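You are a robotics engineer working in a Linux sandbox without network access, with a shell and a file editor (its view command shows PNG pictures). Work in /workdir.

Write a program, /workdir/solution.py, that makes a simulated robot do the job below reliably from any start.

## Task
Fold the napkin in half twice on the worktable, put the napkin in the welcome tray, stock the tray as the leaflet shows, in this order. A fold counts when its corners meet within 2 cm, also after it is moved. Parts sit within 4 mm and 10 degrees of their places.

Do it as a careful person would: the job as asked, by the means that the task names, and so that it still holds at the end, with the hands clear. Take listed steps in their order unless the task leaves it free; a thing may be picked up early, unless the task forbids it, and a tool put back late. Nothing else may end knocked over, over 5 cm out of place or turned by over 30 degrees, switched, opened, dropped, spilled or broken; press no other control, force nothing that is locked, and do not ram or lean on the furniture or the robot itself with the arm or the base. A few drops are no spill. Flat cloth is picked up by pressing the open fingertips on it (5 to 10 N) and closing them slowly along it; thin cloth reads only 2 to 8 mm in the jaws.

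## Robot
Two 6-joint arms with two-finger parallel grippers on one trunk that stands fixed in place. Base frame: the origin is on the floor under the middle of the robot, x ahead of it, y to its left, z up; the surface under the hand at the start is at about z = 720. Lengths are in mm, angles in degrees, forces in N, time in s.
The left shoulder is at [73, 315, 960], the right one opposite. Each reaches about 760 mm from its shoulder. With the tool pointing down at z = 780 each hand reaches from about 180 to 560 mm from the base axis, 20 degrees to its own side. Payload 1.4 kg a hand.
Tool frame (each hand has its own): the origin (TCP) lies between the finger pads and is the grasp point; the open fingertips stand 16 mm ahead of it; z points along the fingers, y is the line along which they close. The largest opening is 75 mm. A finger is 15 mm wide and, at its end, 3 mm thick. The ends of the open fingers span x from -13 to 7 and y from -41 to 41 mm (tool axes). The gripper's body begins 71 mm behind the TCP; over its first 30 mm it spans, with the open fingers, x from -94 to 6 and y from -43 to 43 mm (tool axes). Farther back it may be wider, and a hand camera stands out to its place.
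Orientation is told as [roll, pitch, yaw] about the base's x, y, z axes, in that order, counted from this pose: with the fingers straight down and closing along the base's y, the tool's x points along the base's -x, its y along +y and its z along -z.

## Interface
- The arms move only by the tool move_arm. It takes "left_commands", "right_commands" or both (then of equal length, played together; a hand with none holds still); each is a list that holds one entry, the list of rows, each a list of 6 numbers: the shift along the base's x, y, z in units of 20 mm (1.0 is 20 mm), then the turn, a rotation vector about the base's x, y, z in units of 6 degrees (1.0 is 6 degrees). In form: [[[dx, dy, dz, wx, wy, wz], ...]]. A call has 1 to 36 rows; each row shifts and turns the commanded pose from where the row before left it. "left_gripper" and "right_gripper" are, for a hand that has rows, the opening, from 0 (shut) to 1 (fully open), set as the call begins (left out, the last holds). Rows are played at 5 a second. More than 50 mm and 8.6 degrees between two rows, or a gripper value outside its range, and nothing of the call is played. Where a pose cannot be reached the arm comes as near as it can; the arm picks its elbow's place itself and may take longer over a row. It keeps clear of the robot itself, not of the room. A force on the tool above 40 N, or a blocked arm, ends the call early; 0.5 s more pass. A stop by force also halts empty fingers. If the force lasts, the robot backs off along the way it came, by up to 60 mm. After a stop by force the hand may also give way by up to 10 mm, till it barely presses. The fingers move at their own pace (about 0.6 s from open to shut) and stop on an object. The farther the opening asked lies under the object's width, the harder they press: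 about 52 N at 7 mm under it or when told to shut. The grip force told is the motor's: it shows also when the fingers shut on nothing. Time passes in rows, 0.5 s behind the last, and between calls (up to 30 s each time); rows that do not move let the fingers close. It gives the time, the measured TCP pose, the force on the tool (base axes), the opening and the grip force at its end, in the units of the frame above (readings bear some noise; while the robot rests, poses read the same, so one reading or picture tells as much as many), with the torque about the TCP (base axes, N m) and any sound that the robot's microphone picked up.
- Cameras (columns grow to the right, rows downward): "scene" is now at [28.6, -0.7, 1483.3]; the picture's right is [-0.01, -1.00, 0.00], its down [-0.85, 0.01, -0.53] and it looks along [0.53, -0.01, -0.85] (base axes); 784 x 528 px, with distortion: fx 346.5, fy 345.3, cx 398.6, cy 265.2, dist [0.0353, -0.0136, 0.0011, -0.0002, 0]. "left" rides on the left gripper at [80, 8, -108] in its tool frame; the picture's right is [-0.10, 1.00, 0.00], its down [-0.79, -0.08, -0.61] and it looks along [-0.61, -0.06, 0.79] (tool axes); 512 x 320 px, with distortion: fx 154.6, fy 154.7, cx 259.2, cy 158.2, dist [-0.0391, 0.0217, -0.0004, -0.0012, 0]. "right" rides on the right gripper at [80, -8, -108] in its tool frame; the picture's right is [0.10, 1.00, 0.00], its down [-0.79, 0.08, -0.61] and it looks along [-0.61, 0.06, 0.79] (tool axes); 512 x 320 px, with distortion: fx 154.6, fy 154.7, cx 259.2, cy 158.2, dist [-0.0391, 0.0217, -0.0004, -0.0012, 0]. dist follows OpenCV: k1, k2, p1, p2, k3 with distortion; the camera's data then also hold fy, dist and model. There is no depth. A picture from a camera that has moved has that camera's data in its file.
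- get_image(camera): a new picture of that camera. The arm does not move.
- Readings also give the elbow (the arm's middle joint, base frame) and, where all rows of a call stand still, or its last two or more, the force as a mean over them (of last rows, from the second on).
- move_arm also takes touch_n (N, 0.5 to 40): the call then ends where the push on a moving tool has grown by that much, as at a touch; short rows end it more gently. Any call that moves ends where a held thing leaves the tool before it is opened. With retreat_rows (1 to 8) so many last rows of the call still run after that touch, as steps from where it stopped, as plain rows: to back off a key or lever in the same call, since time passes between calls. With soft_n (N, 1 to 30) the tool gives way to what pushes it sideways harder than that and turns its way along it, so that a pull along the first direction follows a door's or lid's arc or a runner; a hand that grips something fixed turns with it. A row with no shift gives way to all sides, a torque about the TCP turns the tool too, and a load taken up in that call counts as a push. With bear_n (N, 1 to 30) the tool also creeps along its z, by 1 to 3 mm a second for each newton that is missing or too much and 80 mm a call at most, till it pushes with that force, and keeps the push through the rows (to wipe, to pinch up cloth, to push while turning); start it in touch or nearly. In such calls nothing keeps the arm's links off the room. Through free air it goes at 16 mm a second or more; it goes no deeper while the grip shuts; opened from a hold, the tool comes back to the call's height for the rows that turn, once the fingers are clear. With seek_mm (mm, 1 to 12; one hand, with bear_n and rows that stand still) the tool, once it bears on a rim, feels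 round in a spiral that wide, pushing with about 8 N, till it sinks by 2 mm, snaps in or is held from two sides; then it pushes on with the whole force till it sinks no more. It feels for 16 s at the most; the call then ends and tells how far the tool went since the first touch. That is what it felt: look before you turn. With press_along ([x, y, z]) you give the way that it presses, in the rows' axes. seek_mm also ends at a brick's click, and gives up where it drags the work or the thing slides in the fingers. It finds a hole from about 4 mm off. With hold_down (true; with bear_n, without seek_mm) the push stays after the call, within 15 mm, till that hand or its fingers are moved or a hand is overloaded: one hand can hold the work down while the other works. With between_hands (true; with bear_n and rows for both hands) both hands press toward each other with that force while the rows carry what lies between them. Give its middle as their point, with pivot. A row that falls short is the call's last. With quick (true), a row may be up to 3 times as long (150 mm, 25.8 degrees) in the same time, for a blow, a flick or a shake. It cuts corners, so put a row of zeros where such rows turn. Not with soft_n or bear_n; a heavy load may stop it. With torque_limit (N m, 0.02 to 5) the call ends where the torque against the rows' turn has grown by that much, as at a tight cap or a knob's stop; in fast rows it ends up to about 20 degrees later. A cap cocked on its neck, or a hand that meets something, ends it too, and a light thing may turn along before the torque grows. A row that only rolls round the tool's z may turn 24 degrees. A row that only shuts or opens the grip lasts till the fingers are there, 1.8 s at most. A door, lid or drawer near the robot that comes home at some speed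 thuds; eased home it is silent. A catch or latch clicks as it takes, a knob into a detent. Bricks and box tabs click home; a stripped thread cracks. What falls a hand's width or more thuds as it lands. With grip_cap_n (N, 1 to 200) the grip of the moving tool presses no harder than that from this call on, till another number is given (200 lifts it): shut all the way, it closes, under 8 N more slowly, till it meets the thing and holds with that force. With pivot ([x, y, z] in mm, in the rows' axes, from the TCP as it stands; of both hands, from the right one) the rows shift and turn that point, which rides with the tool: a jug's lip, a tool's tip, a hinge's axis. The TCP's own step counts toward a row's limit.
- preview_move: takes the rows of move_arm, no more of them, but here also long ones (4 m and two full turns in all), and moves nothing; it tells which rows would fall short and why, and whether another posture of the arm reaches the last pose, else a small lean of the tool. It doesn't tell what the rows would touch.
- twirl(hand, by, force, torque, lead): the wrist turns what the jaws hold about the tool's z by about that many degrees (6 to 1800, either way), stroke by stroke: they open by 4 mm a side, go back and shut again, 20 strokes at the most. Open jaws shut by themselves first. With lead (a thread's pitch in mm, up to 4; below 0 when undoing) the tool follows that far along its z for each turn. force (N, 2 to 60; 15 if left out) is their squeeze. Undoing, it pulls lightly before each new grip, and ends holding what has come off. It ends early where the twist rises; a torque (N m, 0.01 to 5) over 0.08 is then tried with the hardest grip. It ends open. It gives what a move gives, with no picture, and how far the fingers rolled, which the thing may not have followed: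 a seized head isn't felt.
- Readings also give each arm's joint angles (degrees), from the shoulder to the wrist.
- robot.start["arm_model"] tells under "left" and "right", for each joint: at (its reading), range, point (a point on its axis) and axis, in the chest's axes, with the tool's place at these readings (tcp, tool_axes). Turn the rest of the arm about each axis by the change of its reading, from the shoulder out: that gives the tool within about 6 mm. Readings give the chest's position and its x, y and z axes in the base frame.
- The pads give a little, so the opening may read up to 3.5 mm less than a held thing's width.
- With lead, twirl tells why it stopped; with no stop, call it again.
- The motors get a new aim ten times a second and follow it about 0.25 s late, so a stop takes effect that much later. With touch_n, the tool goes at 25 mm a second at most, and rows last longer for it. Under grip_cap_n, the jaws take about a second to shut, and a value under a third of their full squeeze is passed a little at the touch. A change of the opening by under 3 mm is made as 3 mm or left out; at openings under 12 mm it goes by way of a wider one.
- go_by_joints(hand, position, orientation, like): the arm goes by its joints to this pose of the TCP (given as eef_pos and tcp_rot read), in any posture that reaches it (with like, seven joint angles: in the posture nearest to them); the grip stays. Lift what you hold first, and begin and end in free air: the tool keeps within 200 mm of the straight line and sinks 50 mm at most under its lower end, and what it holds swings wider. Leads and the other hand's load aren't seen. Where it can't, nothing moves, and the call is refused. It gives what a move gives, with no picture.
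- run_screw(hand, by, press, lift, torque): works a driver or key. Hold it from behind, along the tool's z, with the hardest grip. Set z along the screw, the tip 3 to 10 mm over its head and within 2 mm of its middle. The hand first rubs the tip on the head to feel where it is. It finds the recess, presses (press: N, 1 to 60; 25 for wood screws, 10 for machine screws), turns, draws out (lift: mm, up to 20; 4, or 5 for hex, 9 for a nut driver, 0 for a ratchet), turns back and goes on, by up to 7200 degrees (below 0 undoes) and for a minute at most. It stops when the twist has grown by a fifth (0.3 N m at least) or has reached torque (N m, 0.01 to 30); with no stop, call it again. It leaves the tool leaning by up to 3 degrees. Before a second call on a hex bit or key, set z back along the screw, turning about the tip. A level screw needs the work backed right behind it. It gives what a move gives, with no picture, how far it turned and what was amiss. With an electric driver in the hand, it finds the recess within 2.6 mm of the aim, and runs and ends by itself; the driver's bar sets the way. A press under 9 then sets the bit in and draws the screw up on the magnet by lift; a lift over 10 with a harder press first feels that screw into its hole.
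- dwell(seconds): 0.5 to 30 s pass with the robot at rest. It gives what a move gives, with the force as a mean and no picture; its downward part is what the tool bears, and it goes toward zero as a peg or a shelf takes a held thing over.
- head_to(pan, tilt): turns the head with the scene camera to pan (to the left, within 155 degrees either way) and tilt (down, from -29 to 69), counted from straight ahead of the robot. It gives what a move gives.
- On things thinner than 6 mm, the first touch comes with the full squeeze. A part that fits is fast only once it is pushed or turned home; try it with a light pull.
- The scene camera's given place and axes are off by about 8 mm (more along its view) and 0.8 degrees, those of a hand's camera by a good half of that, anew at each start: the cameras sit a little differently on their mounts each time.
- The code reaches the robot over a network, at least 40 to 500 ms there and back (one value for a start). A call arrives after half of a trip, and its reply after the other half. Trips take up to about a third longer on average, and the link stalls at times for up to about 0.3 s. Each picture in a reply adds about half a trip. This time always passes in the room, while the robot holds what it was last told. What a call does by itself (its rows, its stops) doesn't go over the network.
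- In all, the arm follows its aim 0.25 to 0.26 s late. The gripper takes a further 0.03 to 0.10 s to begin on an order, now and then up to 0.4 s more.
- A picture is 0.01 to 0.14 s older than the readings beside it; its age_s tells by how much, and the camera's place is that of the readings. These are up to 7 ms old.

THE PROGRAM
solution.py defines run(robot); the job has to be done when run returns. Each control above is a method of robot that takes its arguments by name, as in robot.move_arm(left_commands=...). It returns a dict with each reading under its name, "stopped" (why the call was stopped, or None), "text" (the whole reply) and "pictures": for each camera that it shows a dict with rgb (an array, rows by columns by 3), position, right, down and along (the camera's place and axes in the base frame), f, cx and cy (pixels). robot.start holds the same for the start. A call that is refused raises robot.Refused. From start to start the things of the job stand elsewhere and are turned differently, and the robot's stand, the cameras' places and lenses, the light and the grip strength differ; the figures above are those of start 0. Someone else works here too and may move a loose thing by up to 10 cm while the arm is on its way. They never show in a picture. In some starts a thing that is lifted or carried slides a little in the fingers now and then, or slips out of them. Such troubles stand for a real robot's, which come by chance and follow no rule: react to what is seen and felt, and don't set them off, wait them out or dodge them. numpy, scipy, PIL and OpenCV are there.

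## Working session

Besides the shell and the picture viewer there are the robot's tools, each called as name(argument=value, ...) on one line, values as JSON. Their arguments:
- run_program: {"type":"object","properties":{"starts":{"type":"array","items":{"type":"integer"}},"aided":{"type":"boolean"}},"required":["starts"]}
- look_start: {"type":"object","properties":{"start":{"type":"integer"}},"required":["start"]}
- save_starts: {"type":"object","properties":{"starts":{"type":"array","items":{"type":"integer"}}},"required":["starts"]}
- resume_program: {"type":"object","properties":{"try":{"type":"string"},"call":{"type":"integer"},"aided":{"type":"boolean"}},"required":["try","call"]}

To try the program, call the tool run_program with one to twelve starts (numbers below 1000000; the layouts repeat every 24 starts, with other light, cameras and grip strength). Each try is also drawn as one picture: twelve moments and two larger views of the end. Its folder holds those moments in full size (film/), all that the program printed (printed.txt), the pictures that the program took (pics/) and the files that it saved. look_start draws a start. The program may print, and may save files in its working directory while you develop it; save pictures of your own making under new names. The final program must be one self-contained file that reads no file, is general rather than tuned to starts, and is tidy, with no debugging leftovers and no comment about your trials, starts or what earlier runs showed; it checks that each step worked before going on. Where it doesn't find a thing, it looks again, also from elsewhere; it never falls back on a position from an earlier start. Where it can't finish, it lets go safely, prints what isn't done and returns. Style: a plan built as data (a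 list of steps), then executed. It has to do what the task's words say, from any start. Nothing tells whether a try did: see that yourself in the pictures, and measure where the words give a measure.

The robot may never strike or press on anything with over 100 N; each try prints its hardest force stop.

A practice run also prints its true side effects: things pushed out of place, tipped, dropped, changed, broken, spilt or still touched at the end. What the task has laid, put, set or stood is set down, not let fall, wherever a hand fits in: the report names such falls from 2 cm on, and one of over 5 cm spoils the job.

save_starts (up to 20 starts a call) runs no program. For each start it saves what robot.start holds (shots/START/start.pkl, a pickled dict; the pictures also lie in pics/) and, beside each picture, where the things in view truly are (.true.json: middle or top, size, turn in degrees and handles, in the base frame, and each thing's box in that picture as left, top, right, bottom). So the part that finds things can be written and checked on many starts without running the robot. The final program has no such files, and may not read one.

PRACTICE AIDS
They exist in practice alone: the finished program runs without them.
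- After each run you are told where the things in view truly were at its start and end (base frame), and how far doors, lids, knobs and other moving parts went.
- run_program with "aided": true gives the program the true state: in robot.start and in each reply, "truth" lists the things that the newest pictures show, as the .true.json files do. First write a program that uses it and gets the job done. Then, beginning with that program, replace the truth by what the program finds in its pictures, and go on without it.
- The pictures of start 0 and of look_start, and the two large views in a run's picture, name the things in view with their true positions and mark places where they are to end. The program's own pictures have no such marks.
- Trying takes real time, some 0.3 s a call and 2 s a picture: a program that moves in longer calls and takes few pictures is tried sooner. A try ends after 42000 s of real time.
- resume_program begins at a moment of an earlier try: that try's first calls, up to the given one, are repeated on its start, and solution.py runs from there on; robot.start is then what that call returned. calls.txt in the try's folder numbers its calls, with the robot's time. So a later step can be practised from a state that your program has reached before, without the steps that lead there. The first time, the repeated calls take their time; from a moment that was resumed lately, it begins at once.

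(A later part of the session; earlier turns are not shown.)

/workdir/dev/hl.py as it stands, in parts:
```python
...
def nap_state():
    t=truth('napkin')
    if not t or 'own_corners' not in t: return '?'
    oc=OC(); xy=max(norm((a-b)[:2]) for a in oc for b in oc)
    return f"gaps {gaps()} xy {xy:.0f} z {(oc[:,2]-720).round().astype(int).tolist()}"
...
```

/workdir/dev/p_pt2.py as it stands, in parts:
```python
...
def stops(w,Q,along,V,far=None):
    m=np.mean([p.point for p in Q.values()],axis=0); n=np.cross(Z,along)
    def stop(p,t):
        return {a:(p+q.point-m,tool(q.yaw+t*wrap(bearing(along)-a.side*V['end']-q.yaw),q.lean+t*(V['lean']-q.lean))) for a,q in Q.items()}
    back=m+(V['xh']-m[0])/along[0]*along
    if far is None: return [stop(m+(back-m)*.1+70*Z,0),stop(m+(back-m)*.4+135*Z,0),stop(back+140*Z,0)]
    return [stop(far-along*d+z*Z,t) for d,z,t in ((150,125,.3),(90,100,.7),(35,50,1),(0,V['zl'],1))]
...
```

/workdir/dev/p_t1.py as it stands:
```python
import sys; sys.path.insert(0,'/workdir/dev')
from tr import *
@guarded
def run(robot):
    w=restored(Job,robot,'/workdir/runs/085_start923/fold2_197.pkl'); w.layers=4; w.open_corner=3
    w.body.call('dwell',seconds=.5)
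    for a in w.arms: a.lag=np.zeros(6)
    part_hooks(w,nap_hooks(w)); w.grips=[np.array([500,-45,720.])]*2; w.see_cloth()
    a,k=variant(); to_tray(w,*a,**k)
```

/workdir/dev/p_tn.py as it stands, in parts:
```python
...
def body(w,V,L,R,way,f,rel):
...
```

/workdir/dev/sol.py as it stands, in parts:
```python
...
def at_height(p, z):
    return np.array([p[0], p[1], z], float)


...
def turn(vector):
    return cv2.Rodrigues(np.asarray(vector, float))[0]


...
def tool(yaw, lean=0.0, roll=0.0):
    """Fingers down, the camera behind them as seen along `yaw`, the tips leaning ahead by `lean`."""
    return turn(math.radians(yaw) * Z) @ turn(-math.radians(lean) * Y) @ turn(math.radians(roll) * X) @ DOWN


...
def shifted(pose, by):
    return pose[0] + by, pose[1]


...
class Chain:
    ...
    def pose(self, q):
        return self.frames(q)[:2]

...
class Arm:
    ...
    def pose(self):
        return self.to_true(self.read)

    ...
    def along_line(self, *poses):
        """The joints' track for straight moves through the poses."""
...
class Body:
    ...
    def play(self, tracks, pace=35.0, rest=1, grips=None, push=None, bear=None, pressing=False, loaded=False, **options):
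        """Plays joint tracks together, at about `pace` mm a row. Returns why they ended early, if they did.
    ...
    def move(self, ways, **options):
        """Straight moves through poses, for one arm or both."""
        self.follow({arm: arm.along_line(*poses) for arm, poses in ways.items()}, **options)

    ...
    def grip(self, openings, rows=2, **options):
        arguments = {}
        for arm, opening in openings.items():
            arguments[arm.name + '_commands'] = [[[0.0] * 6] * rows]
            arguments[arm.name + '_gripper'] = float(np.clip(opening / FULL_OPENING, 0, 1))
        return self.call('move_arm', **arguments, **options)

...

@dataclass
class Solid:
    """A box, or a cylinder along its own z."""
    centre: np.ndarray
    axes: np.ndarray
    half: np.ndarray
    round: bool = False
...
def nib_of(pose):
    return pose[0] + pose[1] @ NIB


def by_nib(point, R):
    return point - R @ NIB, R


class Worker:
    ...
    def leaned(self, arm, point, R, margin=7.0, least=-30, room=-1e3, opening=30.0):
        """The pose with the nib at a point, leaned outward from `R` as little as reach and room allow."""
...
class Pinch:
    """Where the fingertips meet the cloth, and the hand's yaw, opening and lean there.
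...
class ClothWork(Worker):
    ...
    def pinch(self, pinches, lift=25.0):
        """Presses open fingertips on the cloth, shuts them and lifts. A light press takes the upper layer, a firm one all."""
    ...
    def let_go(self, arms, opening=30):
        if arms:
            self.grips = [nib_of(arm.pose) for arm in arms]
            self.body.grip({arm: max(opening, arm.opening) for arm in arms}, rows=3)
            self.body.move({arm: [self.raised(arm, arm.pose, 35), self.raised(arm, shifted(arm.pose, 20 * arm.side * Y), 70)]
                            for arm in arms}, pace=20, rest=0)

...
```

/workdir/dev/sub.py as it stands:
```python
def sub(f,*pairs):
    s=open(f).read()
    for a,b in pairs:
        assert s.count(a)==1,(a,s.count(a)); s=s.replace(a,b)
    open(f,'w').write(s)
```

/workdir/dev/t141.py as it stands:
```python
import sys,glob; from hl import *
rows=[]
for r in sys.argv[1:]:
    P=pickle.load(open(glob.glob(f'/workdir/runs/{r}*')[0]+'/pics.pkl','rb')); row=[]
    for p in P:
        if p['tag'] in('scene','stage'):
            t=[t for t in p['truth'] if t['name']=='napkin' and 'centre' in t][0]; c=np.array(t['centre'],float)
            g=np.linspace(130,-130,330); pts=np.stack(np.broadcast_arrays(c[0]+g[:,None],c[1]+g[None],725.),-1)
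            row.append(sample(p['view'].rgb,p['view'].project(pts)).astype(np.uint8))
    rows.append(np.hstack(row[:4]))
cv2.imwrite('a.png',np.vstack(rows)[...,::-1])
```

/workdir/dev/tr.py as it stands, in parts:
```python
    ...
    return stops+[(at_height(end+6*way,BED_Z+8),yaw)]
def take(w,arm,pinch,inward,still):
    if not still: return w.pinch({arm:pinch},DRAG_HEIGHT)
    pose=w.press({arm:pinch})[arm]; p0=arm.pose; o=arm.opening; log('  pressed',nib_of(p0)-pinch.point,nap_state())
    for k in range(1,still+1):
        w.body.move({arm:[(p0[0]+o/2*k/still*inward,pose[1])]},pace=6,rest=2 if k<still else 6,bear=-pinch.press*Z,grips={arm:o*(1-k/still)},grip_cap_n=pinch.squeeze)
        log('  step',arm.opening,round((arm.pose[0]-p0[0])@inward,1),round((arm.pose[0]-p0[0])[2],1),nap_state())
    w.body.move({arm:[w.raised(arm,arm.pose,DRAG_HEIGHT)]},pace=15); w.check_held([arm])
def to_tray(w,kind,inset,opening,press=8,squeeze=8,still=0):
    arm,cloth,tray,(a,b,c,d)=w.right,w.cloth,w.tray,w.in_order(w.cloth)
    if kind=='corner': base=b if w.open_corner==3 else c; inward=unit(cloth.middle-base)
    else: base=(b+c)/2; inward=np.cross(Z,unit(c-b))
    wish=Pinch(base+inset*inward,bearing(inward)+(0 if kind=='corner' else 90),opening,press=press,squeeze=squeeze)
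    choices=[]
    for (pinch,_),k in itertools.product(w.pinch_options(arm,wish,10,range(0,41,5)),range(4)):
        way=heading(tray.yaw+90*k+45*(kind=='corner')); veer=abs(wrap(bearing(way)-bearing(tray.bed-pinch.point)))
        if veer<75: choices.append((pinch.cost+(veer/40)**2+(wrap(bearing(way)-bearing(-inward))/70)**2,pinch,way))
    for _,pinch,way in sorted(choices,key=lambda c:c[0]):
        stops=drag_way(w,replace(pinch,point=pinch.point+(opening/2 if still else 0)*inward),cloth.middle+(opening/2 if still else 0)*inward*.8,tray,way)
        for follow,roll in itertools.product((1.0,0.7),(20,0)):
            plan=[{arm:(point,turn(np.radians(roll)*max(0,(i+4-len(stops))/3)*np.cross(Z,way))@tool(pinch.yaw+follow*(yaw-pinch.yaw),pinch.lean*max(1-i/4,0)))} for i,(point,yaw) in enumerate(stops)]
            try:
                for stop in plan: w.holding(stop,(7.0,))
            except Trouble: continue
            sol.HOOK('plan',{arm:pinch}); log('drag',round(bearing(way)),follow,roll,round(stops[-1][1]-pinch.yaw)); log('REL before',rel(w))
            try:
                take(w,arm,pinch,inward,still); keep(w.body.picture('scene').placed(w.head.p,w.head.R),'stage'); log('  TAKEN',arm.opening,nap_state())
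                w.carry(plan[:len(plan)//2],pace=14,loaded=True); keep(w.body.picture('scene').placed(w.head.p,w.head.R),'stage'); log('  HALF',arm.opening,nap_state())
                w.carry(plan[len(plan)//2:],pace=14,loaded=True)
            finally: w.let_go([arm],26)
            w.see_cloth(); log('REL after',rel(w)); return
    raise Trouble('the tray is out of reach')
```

View /workdir/dev/a.png

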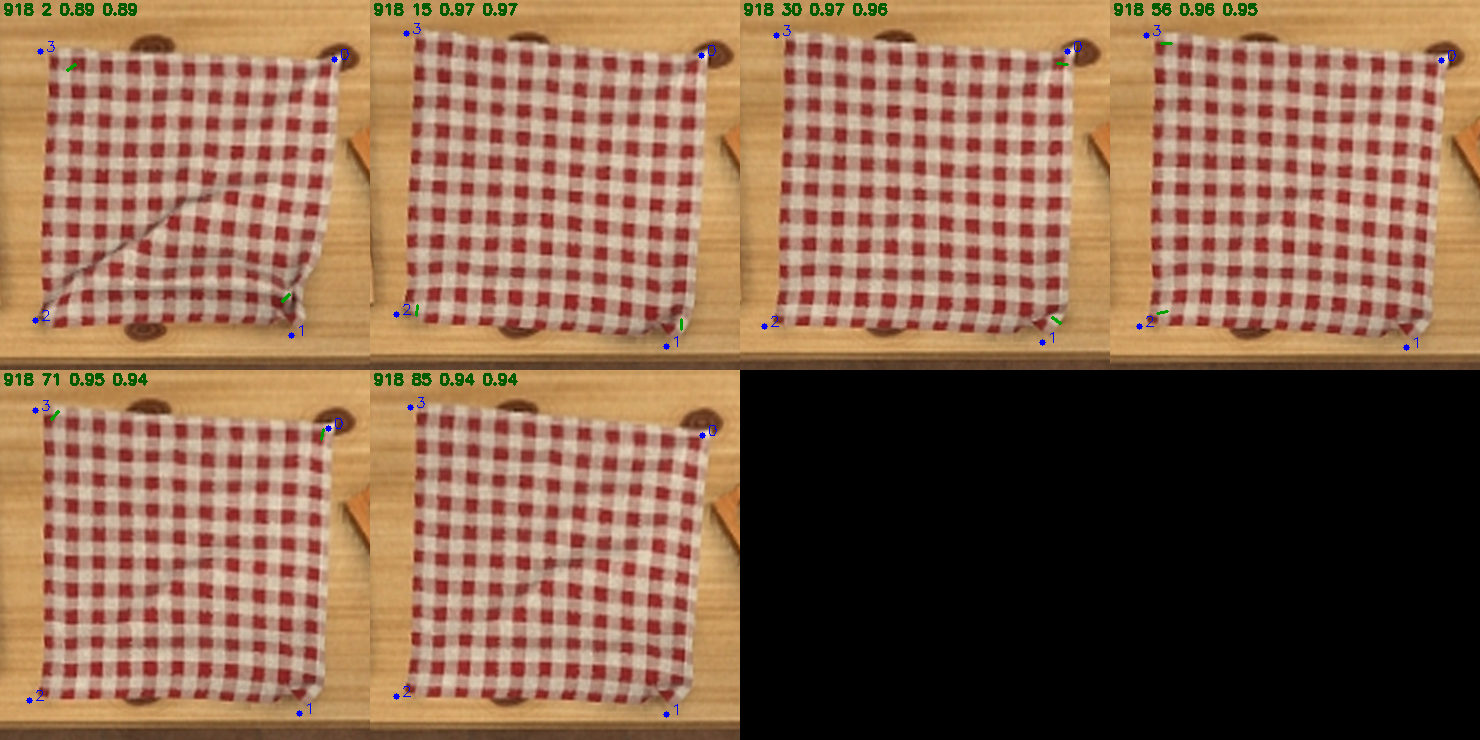

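```bash
cd /workdir/dev; python - <<'E'
from sub import sub
sub('p_t1.py',('w.open_corner=3','w.open_corner=0'))
sub('t141.py',('np.hstack(row[:4])','np.hstack((row+row[-1:]*4)[:4])'))
sub('tr.py',("def take(","@dataclass\nclass Tilted(Pinch):\n    spin: np.ndarray=None\n    @property\n    def pose(s): return by_nib(s.point,turn(s.spin)@tool(s.yaw,s.lean))\ndef take("),
("still=0):","still=0,tilt=0):"),("wish=Pinch(base","wish=Tilted(base"),("squeeze=squeeze)\n","squeeze=squeeze,spin=np.radians(tilt)*np.cross(inward,Z))\n"),
("        w.body.move({arm:[(p0[0]+o/2*k/still*inward,pose[1])]},","        w.body.play({arm:arm.along_line((p0[0]+o/2*k/still*inward,pose[1]))},"))
E
cat > variants.txt <<'E'
(('corner',24,52),dict(press=8))
(('spine',14,40),dict(press=10,still=3,tilt=8))
E
```

```text
(no output)
```

resume_program(try="085_start923", call=254, aided=true)

```text
start 923: the program ran to its end; ended at 609 s after 21 calls; force stops 0; side effects: none; picture: runs/091_start923/film.png
truly, at the start (base frame, mm): napkin middle [457.0, -60.0, 742.0], its own corners [[462.0, -62.0, 720.0], [503.0, -140.0, 725.0], [401.0, -94.0, 721.0], [464.0, 32.0, 721.0]], 20% lying open; worktable top [660.0, -105.0, 720.0], turned -90.0 degrees; welcome tray top [479.0, -417.0, 726.0], turned 9.0 degrees; welcome tray middle [470.0, -355.0, 734.0], turned 9.0 degrees; schnapps flask middle [687.0, 217.0, 740.0], turned 87.0 degrees; cranberry jam jar middle [570.0, 190.0, 753.0], turned -90.0 degrees; apricot jam jar middle [331.0, 94.0, 740.0], turned -5.0 degrees; little honey jar middle [262.0, 205.0, 739.0], turned 94.0 degrees; pewter cup middle [495.0, 270.0, 751.0], turned -90.0 degrees; pewter cup middle [420.0, 270.0, 751.0], turned -90.0 degrees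; souvenir cow bell middle [420.0, 190.0, 757.0], turned -90.0 degrees; wooden heart middle [416.0, 369.0, 730.0], turned 180.0 degrees; pantry board middle [460.0, 230.0, 724.0], turned -90.0 degrees
truly, at the end (base frame, mm): napkin middle [494.0, -444.0, 730.0], its own corners [[438.0, -361.0, 733.0], [426.0, -373.0, 729.0], [423.0, -376.0, 729.0], [439.0, -366.0, 735.0]], 25% lying open; worktable top [660.0, -105.0, 720.0], turned -90.0 degrees; welcome tray top [483.0, -446.0, 726.0], turned 9.0 degrees; welcome tray middle [474.0, -384.0, 734.0], turned 9.0 degrees; schnapps flask middle [687.0, 217.0, 740.0], turned 87.0 degrees; cranberry jam jar middle [570.0, 190.0, 753.0], turned -90.0 degrees; apricot jam jar middle [315.0, 405.0, 744.0], turned 106.0 degrees; little honey jar middle [262.0, 205.0, 739.0], turned 94.0 degrees; pewter cup middle [495.0, 270.0, 751.0], turned -90.0 degrees; pewter cup middle [420.0, 270.0, 751.0], turned -90.0 degrees; souvenir cow bell middle [420.0, 190.0, 757.0], turned -90.0 degrees; wooden heart middle [416.0, 369.0, 730.0], turned 180.0 degrees
```

resume_program(try="085_start923", call=254, aided=true)

```text
start 923: the program ran to its end; ended at 609 s after 23 calls; force stops 0; side effects: none; picture: runs/092_start923/film.png
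truly, at the start (base frame, mm): napkin middle [457.0, -60.0, 742.0], its own corners [[462.0, -62.0, 720.0], [503.0, -140.0, 725.0], [401.0, -94.0, 721.0], [464.0, 32.0, 721.0]], 20% lying open; worktable top [660.0, -105.0, 720.0], turned -90.0 degrees; welcome tray top [479.0, -417.0, 726.0], turned 9.0 degrees; welcome tray middle [470.0, -355.0, 734.0], turned 9.0 degrees; schnapps flask middle [687.0, 217.0, 740.0], turned 87.0 degrees; cranberry jam jar middle [570.0, 190.0, 753.0], turned -90.0 degrees; apricot jam jar middle [331.0, 94.0, 740.0], turned -5.0 degrees; little honey jar middle [262.0, 205.0, 739.0], turned 94.0 degrees; pewter cup middle [495.0, 270.0, 751.0], turned -90.0 degrees; pewter cup middle [420.0, 270.0, 751.0], turned -90.0 degrees; souvenir cow bell middle [420.0, 190.0, 757.0], turned -90.0 degrees; wooden heart middle [416.0, 369.0, 730.0], turned 180.0 degrees; pantry board middle [460.0, 230.0, 724.0], turned -90.0 degrees
truly, at the end (base frame, mm): napkin middle [485.0, -438.0, 729.0], its own corners [[403.0, -378.0, 731.0], [401.0, -392.0, 729.0], [398.0, -395.0, 729.0], [405.0, -389.0, 734.0]], 26% lying open; worktable top [660.0, -105.0, 720.0], turned -90.0 degrees; welcome tray top [483.0, -446.0, 726.0], turned 9.0 degrees; welcome tray middle [474.0, -384.0, 734.0], turned 9.0 degrees; schnapps flask middle [687.0, 217.0, 740.0], turned 87.0 degrees; cranberry jam jar middle [570.0, 190.0, 753.0], turned -90.0 degrees; apricot jam jar middle [315.0, 405.0, 744.0], turned 106.0 degrees; little honey jar middle [262.0, 205.0, 739.0], turned 94.0 degrees; pewter cup middle [495.0, 270.0, 751.0], turned -90.0 degrees; pewter cup middle [420.0, 270.0, 751.0], turned -90.0 degrees; souvenir cow bell middle [420.0,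 190.0, 757.0], turned -90.0 degrees; wooden heart middle [416.0, 369.0, 730.0], turned 180.0 degrees
```

```bash
cd /workdir/runs; grep -h -v -E "look|OBSERVE|\^\^|File" 09[12]*/log.txt | cut -c1-170; cd ../dev; python t141.py 089 091 092
```

```text
[2 562s 4r] CLOTH area 0.26 sides [156. 143. 150. 149.] blunt [7. 2. 3. 2.] gaps [10, 12, 4, 6, 13, 9] xy 13 z [4, 3, 3, 7]
[2 562s 4r] VARIANT (('corner',24,52),dict(press=8))
[2 562s 4r] PLAN 7 [('r', array([467.,   8., 720.]), 53, 10)]
[2 562s 4r] drag -36 1.0 20 -99
[2 562s 4r] REL before [[6, -2, 1], [-3, 2, 0], [-5, 5, 0], [2, -4, 4]]
[10 584s 59r]   grip right 2.9 28.4N nib [457.2  13.9 718.4] [52.9  9.6  3.7] F [-0.4  0.4 14.1]
[12 585s 67r]   TAKEN 2.9 gaps [15, 16, 4, 5, 19, 13] xy 18 z [5, 2, 2, 6]
[15 594s 122r]   HALF 2.9 gaps [16, 19, 5, 5, 20, 14] xy 20 z [5, 2, 3, 7]
[17 602s 169r]   grip right 25.8 0.0N nib [ 547.9 -492.5  742.7] [-45.4  13.4   9.9] F [-1.1  1.1  0.5]
[21 609s 181r] CLOTH area 0.26 sides [139. 146. 158. 159.] blunt [11.  2.  4. 16.] gaps [17, 20, 4, 5, 22, 16] xy 21 z [13, 9, 9, 15]
[21 609s 181r] REL after [[9, -6, 4], [-5, 5, 0], [-8, 8, 0], [4, -7, 6]]
[2 562s 3r] CLOTH area 0.26 sides [156. 143. 150. 149.] blunt [7. 2. 3. 2.] gaps [10, 12, 4, 6, 13, 9] xy 13 z [4, 3, 3, 7]
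[2 562s 3r] VARIANT (('spine',14,40),dict(press=10,still=3,tilt=8))
[2 562s 3r] PLAN 7 [('r', array([482., -46., 720.]), 101, 20)]
[2 562s 3r] drag -81 1.0 20 -91
[2 562s 3r] REL before [[6, -2, 1], [-3, 2, 0], [-5, 5, 0], [2, -4, 4]]
[10 580s 32r]   pressed [ 0.5 -1.8  2.1] gaps [10, 10, 4, 8, 13, 7] xy 13 z [4, 3, 3, 7]
[11 581s 37r]   step 27.7 -3.4 -0.6 gaps [10, 10, 4, 9, 14, 7] xy 14 z [3, 3, 3, 7]
[12 583s 46r]   step 13.7 4.7 -0.7 gaps [11, 9, 4, 9, 14, 6] xy 14 z [3, 3, 3, 7]
[13 586s 57r]   step 10.1 10.2 -0.5 gaps [12, 10, 4, 10, 15, 7] xy 15 z [3, 3, 3, 7]
[15 588s 64r]   TAKEN 1.7 gaps [11, 10, 4, 9, 15, 6] xy 15 z [3, 3, 3, 7]
[17 595s 97r]   HALF 2.1 gaps [14, 13, 4, 12, 18, 10] xy 18 z [4, 2, 3, 10]
[19 602s 129r]   grip right 26.0 0.1N nib [ 494.9 -498.1  743.4] [11.5 13.2 10. ] F [1.2 0.6 1.7]
[23 608s 140r] CLOTH area 0.27 sides [166. 137. 151. 155.] blunt [11.  8.  3.  4.] gaps [14, 10, 4, 12, 18, 7] xy 18 z [11, 9, 9, 14]
[23 608s 140r] REL after [[10, -4, 2], [-3, 2, 0], [-5, 5, 0], [-1, -3, 5]]
```

View /workdir/dev/a.png

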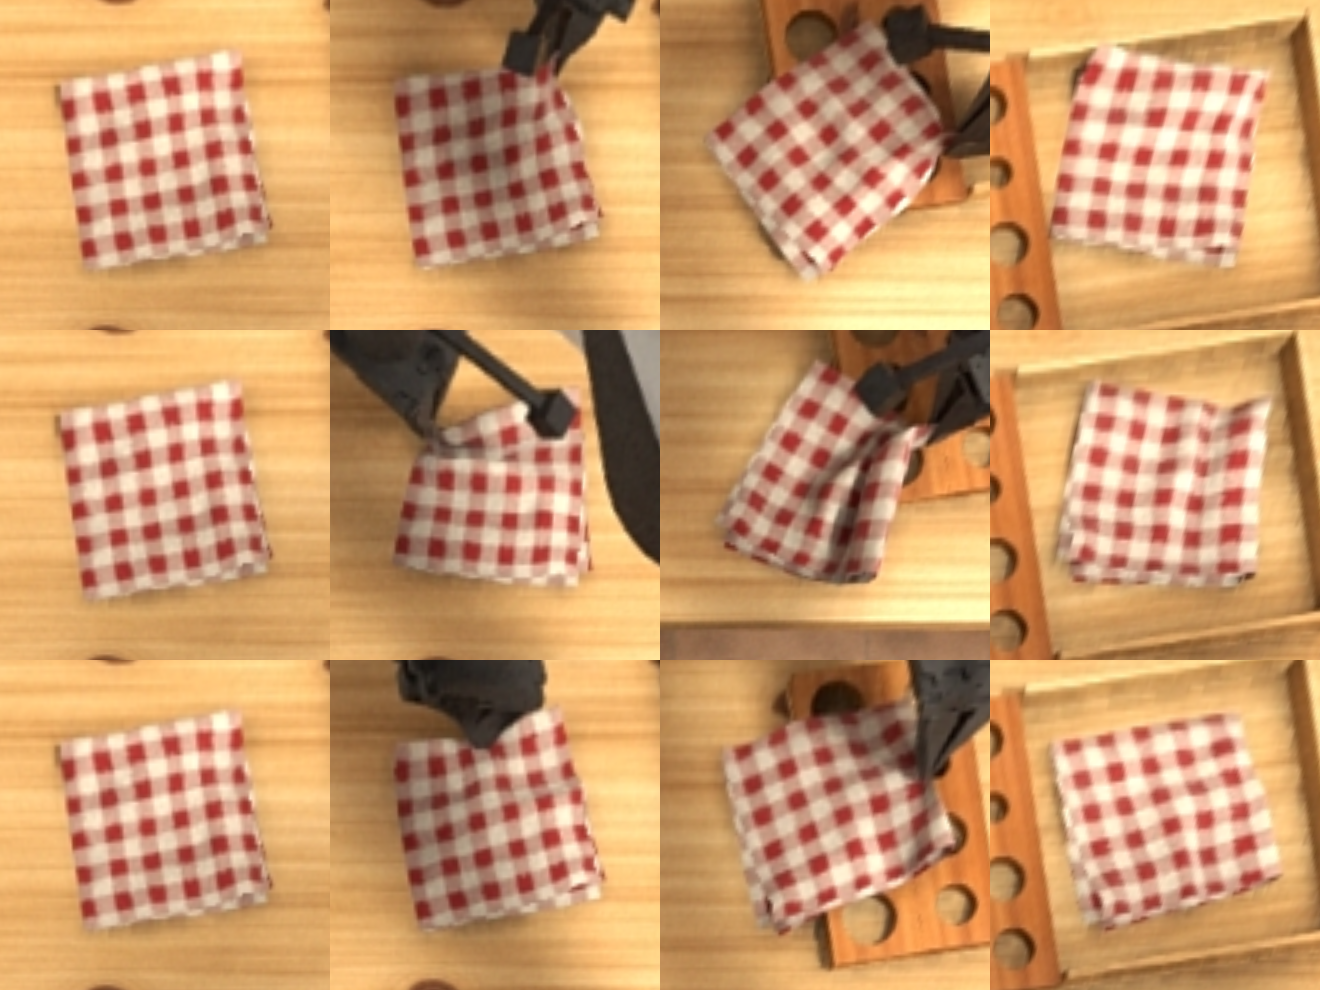

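```bash
cd /workdir/dev; python - <<'E'
from sub import sub
sub('tr.py',("tilt=0):","tilt=0,undo=0):"),
("            finally: w.let_go([arm],26)","""                log('  DOWN',arm.opening,nap_state())
                if undo:
                    yaw=pinch.yaw+follow*(stops[-1][1]-pinch.yaw); pose=w.leaned(arm,at_height(nib_of(arm.pose),BED_Z),tool(yaw))
                    w.body.move({arm:[shifted(pose,10*Z),pose]},pace=8,rest=3,pressing=True,push={arm:-6*Z}); log('  PRESSED',nib_of(arm.pose),nap_state())
                    for o in (undo/2,undo): w.body.grip({arm:o},rows=4); log('  OPEN',arm.opening,nap_state())
            finally: w.let_go([arm],26)"""))
E
cat > variants.txt <<'E'
(('spine',8,48),dict(press=12,undo=44))
(('spine',3,40),dict(press=10,tilt=5))
E
```

```text
(no output)
```

resume_program(try="085_start923", call=254, aided=true)

```text
start 923: the program ran to its end; ended at 614 s after 24 calls; force stops 0; side effects: none; picture: runs/093_start923/film.png
truly, at the start (base frame, mm): napkin middle [457.0, -60.0, 742.0], its own corners [[462.0, -62.0, 720.0], [503.0, -140.0, 725.0], [401.0, -94.0, 721.0], [464.0, 32.0, 721.0]], 20% lying open; worktable top [660.0, -105.0, 720.0], turned -90.0 degrees; welcome tray top [479.0, -417.0, 726.0], turned 9.0 degrees; welcome tray middle [470.0, -355.0, 734.0], turned 9.0 degrees; schnapps flask middle [687.0, 217.0, 740.0], turned 87.0 degrees; cranberry jam jar middle [570.0, 190.0, 753.0], turned -90.0 degrees; apricot jam jar middle [331.0, 94.0, 740.0], turned -5.0 degrees; little honey jar middle [262.0, 205.0, 739.0], turned 94.0 degrees; pewter cup middle [495.0, 270.0, 751.0], turned -90.0 degrees; pewter cup middle [420.0, 270.0, 751.0], turned -90.0 degrees; souvenir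 cow bell middle [420.0, 190.0, 757.0], turned -90.0 degrees; wooden heart middle [416.0, 369.0, 730.0], turned 180.0 degrees; pantry board middle [460.0, 230.0, 724.0], turned -90.0 degrees
truly, at the end (base frame, mm): napkin middle [502.0, -440.0, 729.0], its own corners [[427.0, -372.0, 733.0], [423.0, -383.0, 730.0], [421.0, -383.0, 729.0], [429.0, -385.0, 735.0]], 26% lying open; worktable top [660.0, -105.0, 720.0], turned -90.0 degrees; welcome tray top [483.0, -446.0, 726.0], turned 9.0 degrees; welcome tray middle [474.0, -384.0, 734.0], turned 9.0 degrees; schnapps flask middle [687.0, 217.0, 740.0], turned 87.0 degrees; cranberry jam jar middle [570.0, 190.0, 753.0], turned -90.0 degrees; apricot jam jar middle [315.0, 405.0, 744.0], turned 106.0 degrees; little honey jar middle [262.0, 205.0, 739.0], turned 94.0 degrees; pewter cup middle [495.0, 270.0, 751.0], turned -90.0 degrees; pewter cup middle [420.0, 270.0, 751.0], turned -90.0 degrees; souvenir cow bell middle [420.0, 190.0, 757.0], turned -90.0 degrees; wooden heart middle [416.0, 369.0, 730.0], turned 180.0 degrees
```

resume_program(try="085_start923", call=254, aided=true)

```text
start 923: the program ran to its end; ended at 608 s after 21 calls; force stops 0; side effects: none; picture: runs/094_start923/film.png
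truly, at the start (base frame, mm): napkin middle [457.0, -60.0, 742.0], its own corners [[462.0, -62.0, 720.0], [503.0, -140.0, 725.0], [401.0, -94.0, 721.0], [464.0, 32.0, 721.0]], 20% lying open; worktable top [660.0, -105.0, 720.0], turned -90.0 degrees; welcome tray top [479.0, -417.0, 726.0], turned 9.0 degrees; welcome tray middle [470.0, -355.0, 734.0], turned 9.0 degrees; schnapps flask middle [687.0, 217.0, 740.0], turned 87.0 degrees; cranberry jam jar middle [570.0, 190.0, 753.0], turned -90.0 degrees; apricot jam jar middle [331.0, 94.0, 740.0], turned -5.0 degrees; little honey jar middle [262.0, 205.0, 739.0], turned 94.0 degrees; pewter cup middle [495.0, 270.0, 751.0], turned -90.0 degrees; pewter cup middle [420.0, 270.0, 751.0], turned -90.0 degrees; souvenir cow bell middle [420.0, 190.0, 757.0], turned -90.0 degrees; wooden heart middle [416.0, 369.0, 730.0], turned 180.0 degrees; pantry board middle [460.0, 230.0, 724.0], turned -90.0 degrees
truly, at the end (base frame, mm): napkin middle [484.0, -451.0, 730.0], its own corners [[406.0, -386.0, 732.0], [403.0, -397.0, 729.0], [400.0, -398.0, 729.0], [410.0, -399.0, 735.0]], 26% lying open; worktable top [660.0, -105.0, 720.0], turned -90.0 degrees; welcome tray top [483.0, -446.0, 726.0], turned 9.0 degrees; welcome tray middle [474.0, -384.0, 734.0], turned 9.0 degrees; schnapps flask middle [687.0, 217.0, 740.0], turned 87.0 degrees; cranberry jam jar middle [570.0, 190.0, 753.0], turned -90.0 degrees; apricot jam jar middle [315.0, 405.0, 744.0], turned 106.0 degrees; little honey jar middle [262.0, 205.0, 739.0], turned 94.0 degrees; pewter cup middle [495.0, 270.0, 751.0], turned -90.0 degrees; pewter cup middle [420.0, 270.0, 751.0], turned -90.0 degrees; souvenir cow bell middle [420.0,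 190.0, 757.0], turned -90.0 degrees; wooden heart middle [416.0, 369.0, 730.0], turned 180.0 degrees
```

```bash
cd /workdir/runs; grep -h -v -E "look|OBSERVE|\^\^|File|before|PLAN|drag" 09[34]*/log.txt | cut -c1-170; cd ../dev; python t141.py 093 094
```

```text
[2 562s 3r] CLOTH area 0.26 sides [156. 143. 150. 149.] blunt [7. 2. 3. 2.] gaps [10, 12, 4, 6, 13, 9] xy 13 z [4, 3, 3, 7]
[2 562s 3r] VARIANT (('spine',8,48),dict(press=12,undo=44))
[11 585s 59r]   grip right 17.8 6.0N nib [475.3 -49.7 718. ] [101.   -0.5   2.8] F [-4.3 -0.9 17.6]
[13 586s 68r]   TAKEN 12.2 gaps [14, 15, 4, 16, 17, 13] xy 16 z [12, 3, 3, 11]
[15 594s 102r]   HALF 12.4 gaps [14, 12, 3, 14, 16, 11] xy 15 z [8, 3, 4, 11]
[16 599s 135r]   DOWN 12.4 gaps [12, 10, 2, 14, 14, 8] xy 14 z [13, 10, 9, 15]
[17 602s 152r]   PRESSED [ 506.1 -504.1  730.3] gaps [12, 11, 3, 13, 13, 8] xy 13 z [13, 10, 9, 15]
[18 604s 162r]   grip right 22.3 0.1N nib [ 506.2 -505.6  729.9] [ 9.4  4.1 -5.7] F [-0.3 -0.9  8.7]
[18 604s 162r]   OPEN 22.3 gaps [12, 11, 2, 13, 13, 9] xy 13 z [13, 10, 9, 15]
[19 606s 171r]   grip right 44.1 0.0N nib [ 507.1 -511.4  731.3] [ 9.5  4.  -7.1] F [ 1.1 -1.2 10.2]
[19 606s 171r]   OPEN 44.1 gaps [12, 11, 2, 13, 13, 9] xy 13 z [13, 10, 9, 15]
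[20 607s 177r]   grip right 44.1 0.0N nib [ 507.1 -511.4  731.3] [ 9.5  4.  -7.1] F [ 1.8 -1.4 10. ]
[24 614s 194r] CLOTH area 0.27 sides [159. 140. 150. 155.] blunt [10.  7.  2.  5.] gaps [12, 10, 2, 13, 13, 8] xy 13 z [13, 10, 9, 15]
[24 614s 194r] REL after [[8, -3, 4], [-2, 2, 1], [-2, 4, 0], [-5, -3, 6]]
[2 562s 4r] CLOTH area 0.26 sides [156. 143. 150. 149.] blunt [7. 2. 3. 2.] gaps [10, 12, 4, 6, 13, 9] xy 13 z [4, 3, 3, 7]
[2 562s 4r] VARIANT (('spine',3,40),dict(press=10,tilt=5))
[11 585s 55r]   grip right 7.3 5.0N nib [488.7 -46.9 722. ] [98.1 14.3  6. ] F [-0.7  1.4 11.7]
[13 586s 64r]   TAKEN 2.1 gaps [12, 10, 4, 13, 15, 8] xy 14 z [6, 3, 3, 8]
[15 594s 99r]   HALF 2.1 gaps [13, 13, 3, 15, 15, 11] xy 15 z [7, 3, 3, 11]
[16 599s 129r]   DOWN 2.1 gaps [11, 11, 4, 15, 14, 9] xy 15 z [13, 9, 9, 14]
[17 601s 135r]   grip right 25.8 0.1N nib [ 491.1 -515.9  731.4] [10.5 12.  11.2] F [-3.7  1.9  2.7]
[21 608s 150r] CLOTH area 0.26 sides [154. 140. 150. 155.] blunt [10. 10.  2.  3.] gaps [12, 12, 3, 14, 14, 9] xy 14 z [12, 9, 9, 15]
[21 608s 150r] REL after [[9, -3, 3], [-2, 2, 0], [-2, 5, 0], [-5, -5, 6]]
```

```bash
cd /workdir/runs; for s in 925 921; do echo $s; grep -E "CLOTH|PLAN" 085_start$s/log.txt | sed -E 's/ [0-9]+s [0-9]+r//; s/array//g; s/, 720\.\]\)/]/g; s/\. +/ /g; s/xy [0-9]+ //; s/\.,//g' | awk '{k=$0; sub(/.*gaps/,"",k)} k!=last{print} {last=k}' | sed -n 4,21p | cut -c1-140; done
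```

```text
925
[50] PLAN 1 [('l', ([410 113.], -35, 0), ('r', ([ 466 -129  720.]), 86, 0)]
[69] CLOTH area 0.81 sides [270 270 253 258.] blunt [ 8 14 1 4.] gaps [281, 256, 259, 282, 380, 382] z [1, 1, 21, 1]
[69] PLAN 2 [('l', ([536 145.], 44, 10), ('r', ([ 514 -101  720.]), 97, 0)]
[90] CLOTH area 0.88 sides [270 256 283 292.] blunt [12 3 1 6.] gaps [280, 291, 255, 291, 405, 383] z [7, 4, 12, 1]
[90] PLAN 3 [('l', ([315 139.], -39, 0), ('r', ([ 340 -119  720.]), 54, 0)]
[107] CLOTH area 0.88 sides [272 270 274 276.] blunt [2 0 2 5.] gaps [292, 284, 268, 283, 402, 395] z [4, 1, 13, 4]
[107] PLAN 4 [('l', ([529 166.], 66, 15), ('r', ([526 -91.], -45, 10)]
[127] CLOTH area 0.91 sides [280 265 274 299.] blunt [12 4 4 6.] gaps [264, 296, 283, 284, 397, 399] z [1, 9, 10, 1]
[127] PLAN 5 [('l', ([318 165.], -57, 0), ('r', ([303 -99.], 45, 0)]
[146] CLOTH area 0.89 sides [269 274 267 290.] blunt [1 8 3 3.] gaps [290, 262, 271, 278, 387, 390] z [3, 3, 22, 1]
[146] PLAN 6 [('l', ([519 172.], -105, 0), ('r', ([537 -86.], -30, 15)]
[165] CLOTH area 0.87 sides [292 266 256 278.] blunt [12 1 6 10.] gaps [280, 270, 286, 242, 378, 383] z [1, 3, 15, 3]
[165] PLAN 7 [('l', ([555 -94.], -57, 40), ('r', ([299 -68.], 45, 15)]
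[186] CLOTH area 0.86 sides [248 262 281 293.] blunt [ 9 7 4 10.] gaps [259, 236, 273, 294, 380, 372] z [3, 1, 11, 1]
[186] PLAN 8 [('l', ([313 142.], -40, 0), ('r', ([ 346 -117  720.]), 54, -5)]
[205] CLOTH area 0.91 sides [271 268 284 293.] blunt [9 3 6 3.] gaps [255, 277, 285, 282, 402, 374] z [15, 1, 15, 2]
[206] PLAN 9 [('l', ([401 146.], -88, 10), ('r', ([ 410 -100  720.]), 92, 10)]
[236] CLOTH area 0.50 sides [149 288 142 296.] blunt [ 9 1 2 12.] gaps [13, 7, 290, 293, 300, 283] z [23, 19, 1, 2]
921
[66] PLAN 1 [('l', ([625  70.], -66, 40), ('r', ([398 -62.], -3, 0)]
[84] CLOTH area 0.75 sides [249 255 282 230.] blunt [ 2 2 8 15.] gaps [267, 234, 169, 273, 332, 327] z [10, 7, 7, 1]
[84] PLAN 2 [('l', ([578  29.], 20, 30), ('r', ([ 575 -175  720.]), -56, 15)]
[104] CLOTH area 0.79 sides [264 236 289 253.] blunt [ 3 1 6 10.] gaps [263, 275, 190, 208, 350, 318] z [5, 11, 2, 13]
[104] PLAN 3 [('l', ([362   9.], -38, 0), ('r', ([ 379 -210  720.]), 52, 15)]
[121] CLOTH area 0.76 sides [289 244 272 222.] blunt [ 3 10 2 4.] gaps [272, 269, 157, 202, 318, 330] z [2, 13, 3, 9]
[121] PLAN 4 [('l', ([602   2.], 0, 35), ('r', ([ 590 -188  720.]), -44, 20)]
[141] CLOTH area 0.79 sides [271 224 291 256.] blunt [4 4 8 9.] gaps [271, 275, 175, 214, 331, 339] z [2, 14, 11, 3]
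[141] PLAN 5 [('l', ([358   8.], -38, 0), ('r', ([ 393 -211  720.]), 55, 15)]
[160] CLOTH area 0.90 sides [278 261 280 300.] blunt [17 27 5 4.] gaps [274, 259, 284, 213, 404, 314] z [5, 14, 1, 1]
[160] PLAN 6 [('l', ([596  50.], 18, 30), ('r', ([ 586 -205  720.]), -47, 15)]
[180] CLOTH area 0.94 sides [272 276 288 297.] blunt [ 7 1 6 13.] gaps [271, 287, 269, 286, 408, 378] z [3, 13, 1, 13]
[181] PLAN 7 [('l', ([493  45.], -88, 10), ('r', ([ 501 -206  720.]), 92, 10)]
[210] CLOTH area 0.51 sides [152 291 149 293.] blunt [ 5 1 1 12.] gaps [12, 16, 294, 284, 293, 284] z [5, 1, 1, 13]
[210] PLAN 9 [('l', ([499  16.], -85, 20), ('r', ([ 495 -174  720.]), -28, 30)]
[224] CLOTH area 0.51 sides [146 295 146 297.] blunt [2 3 4 9.] gaps [13, 16, 292, 284, 293, 283] z [7, 1, 1, 13]
[224] PLAN 9 [('l', ([504  -2.], -96, 25), ('r', ([ 491 -117  720.]), 84, 40)]
[268] CLOTH area 0.26 sides [150 146 151 151.] blunt [7 2 3 4.] gaps [9, 19, 12, 23, 14, 16] z [1, 5, 7, 19]
```

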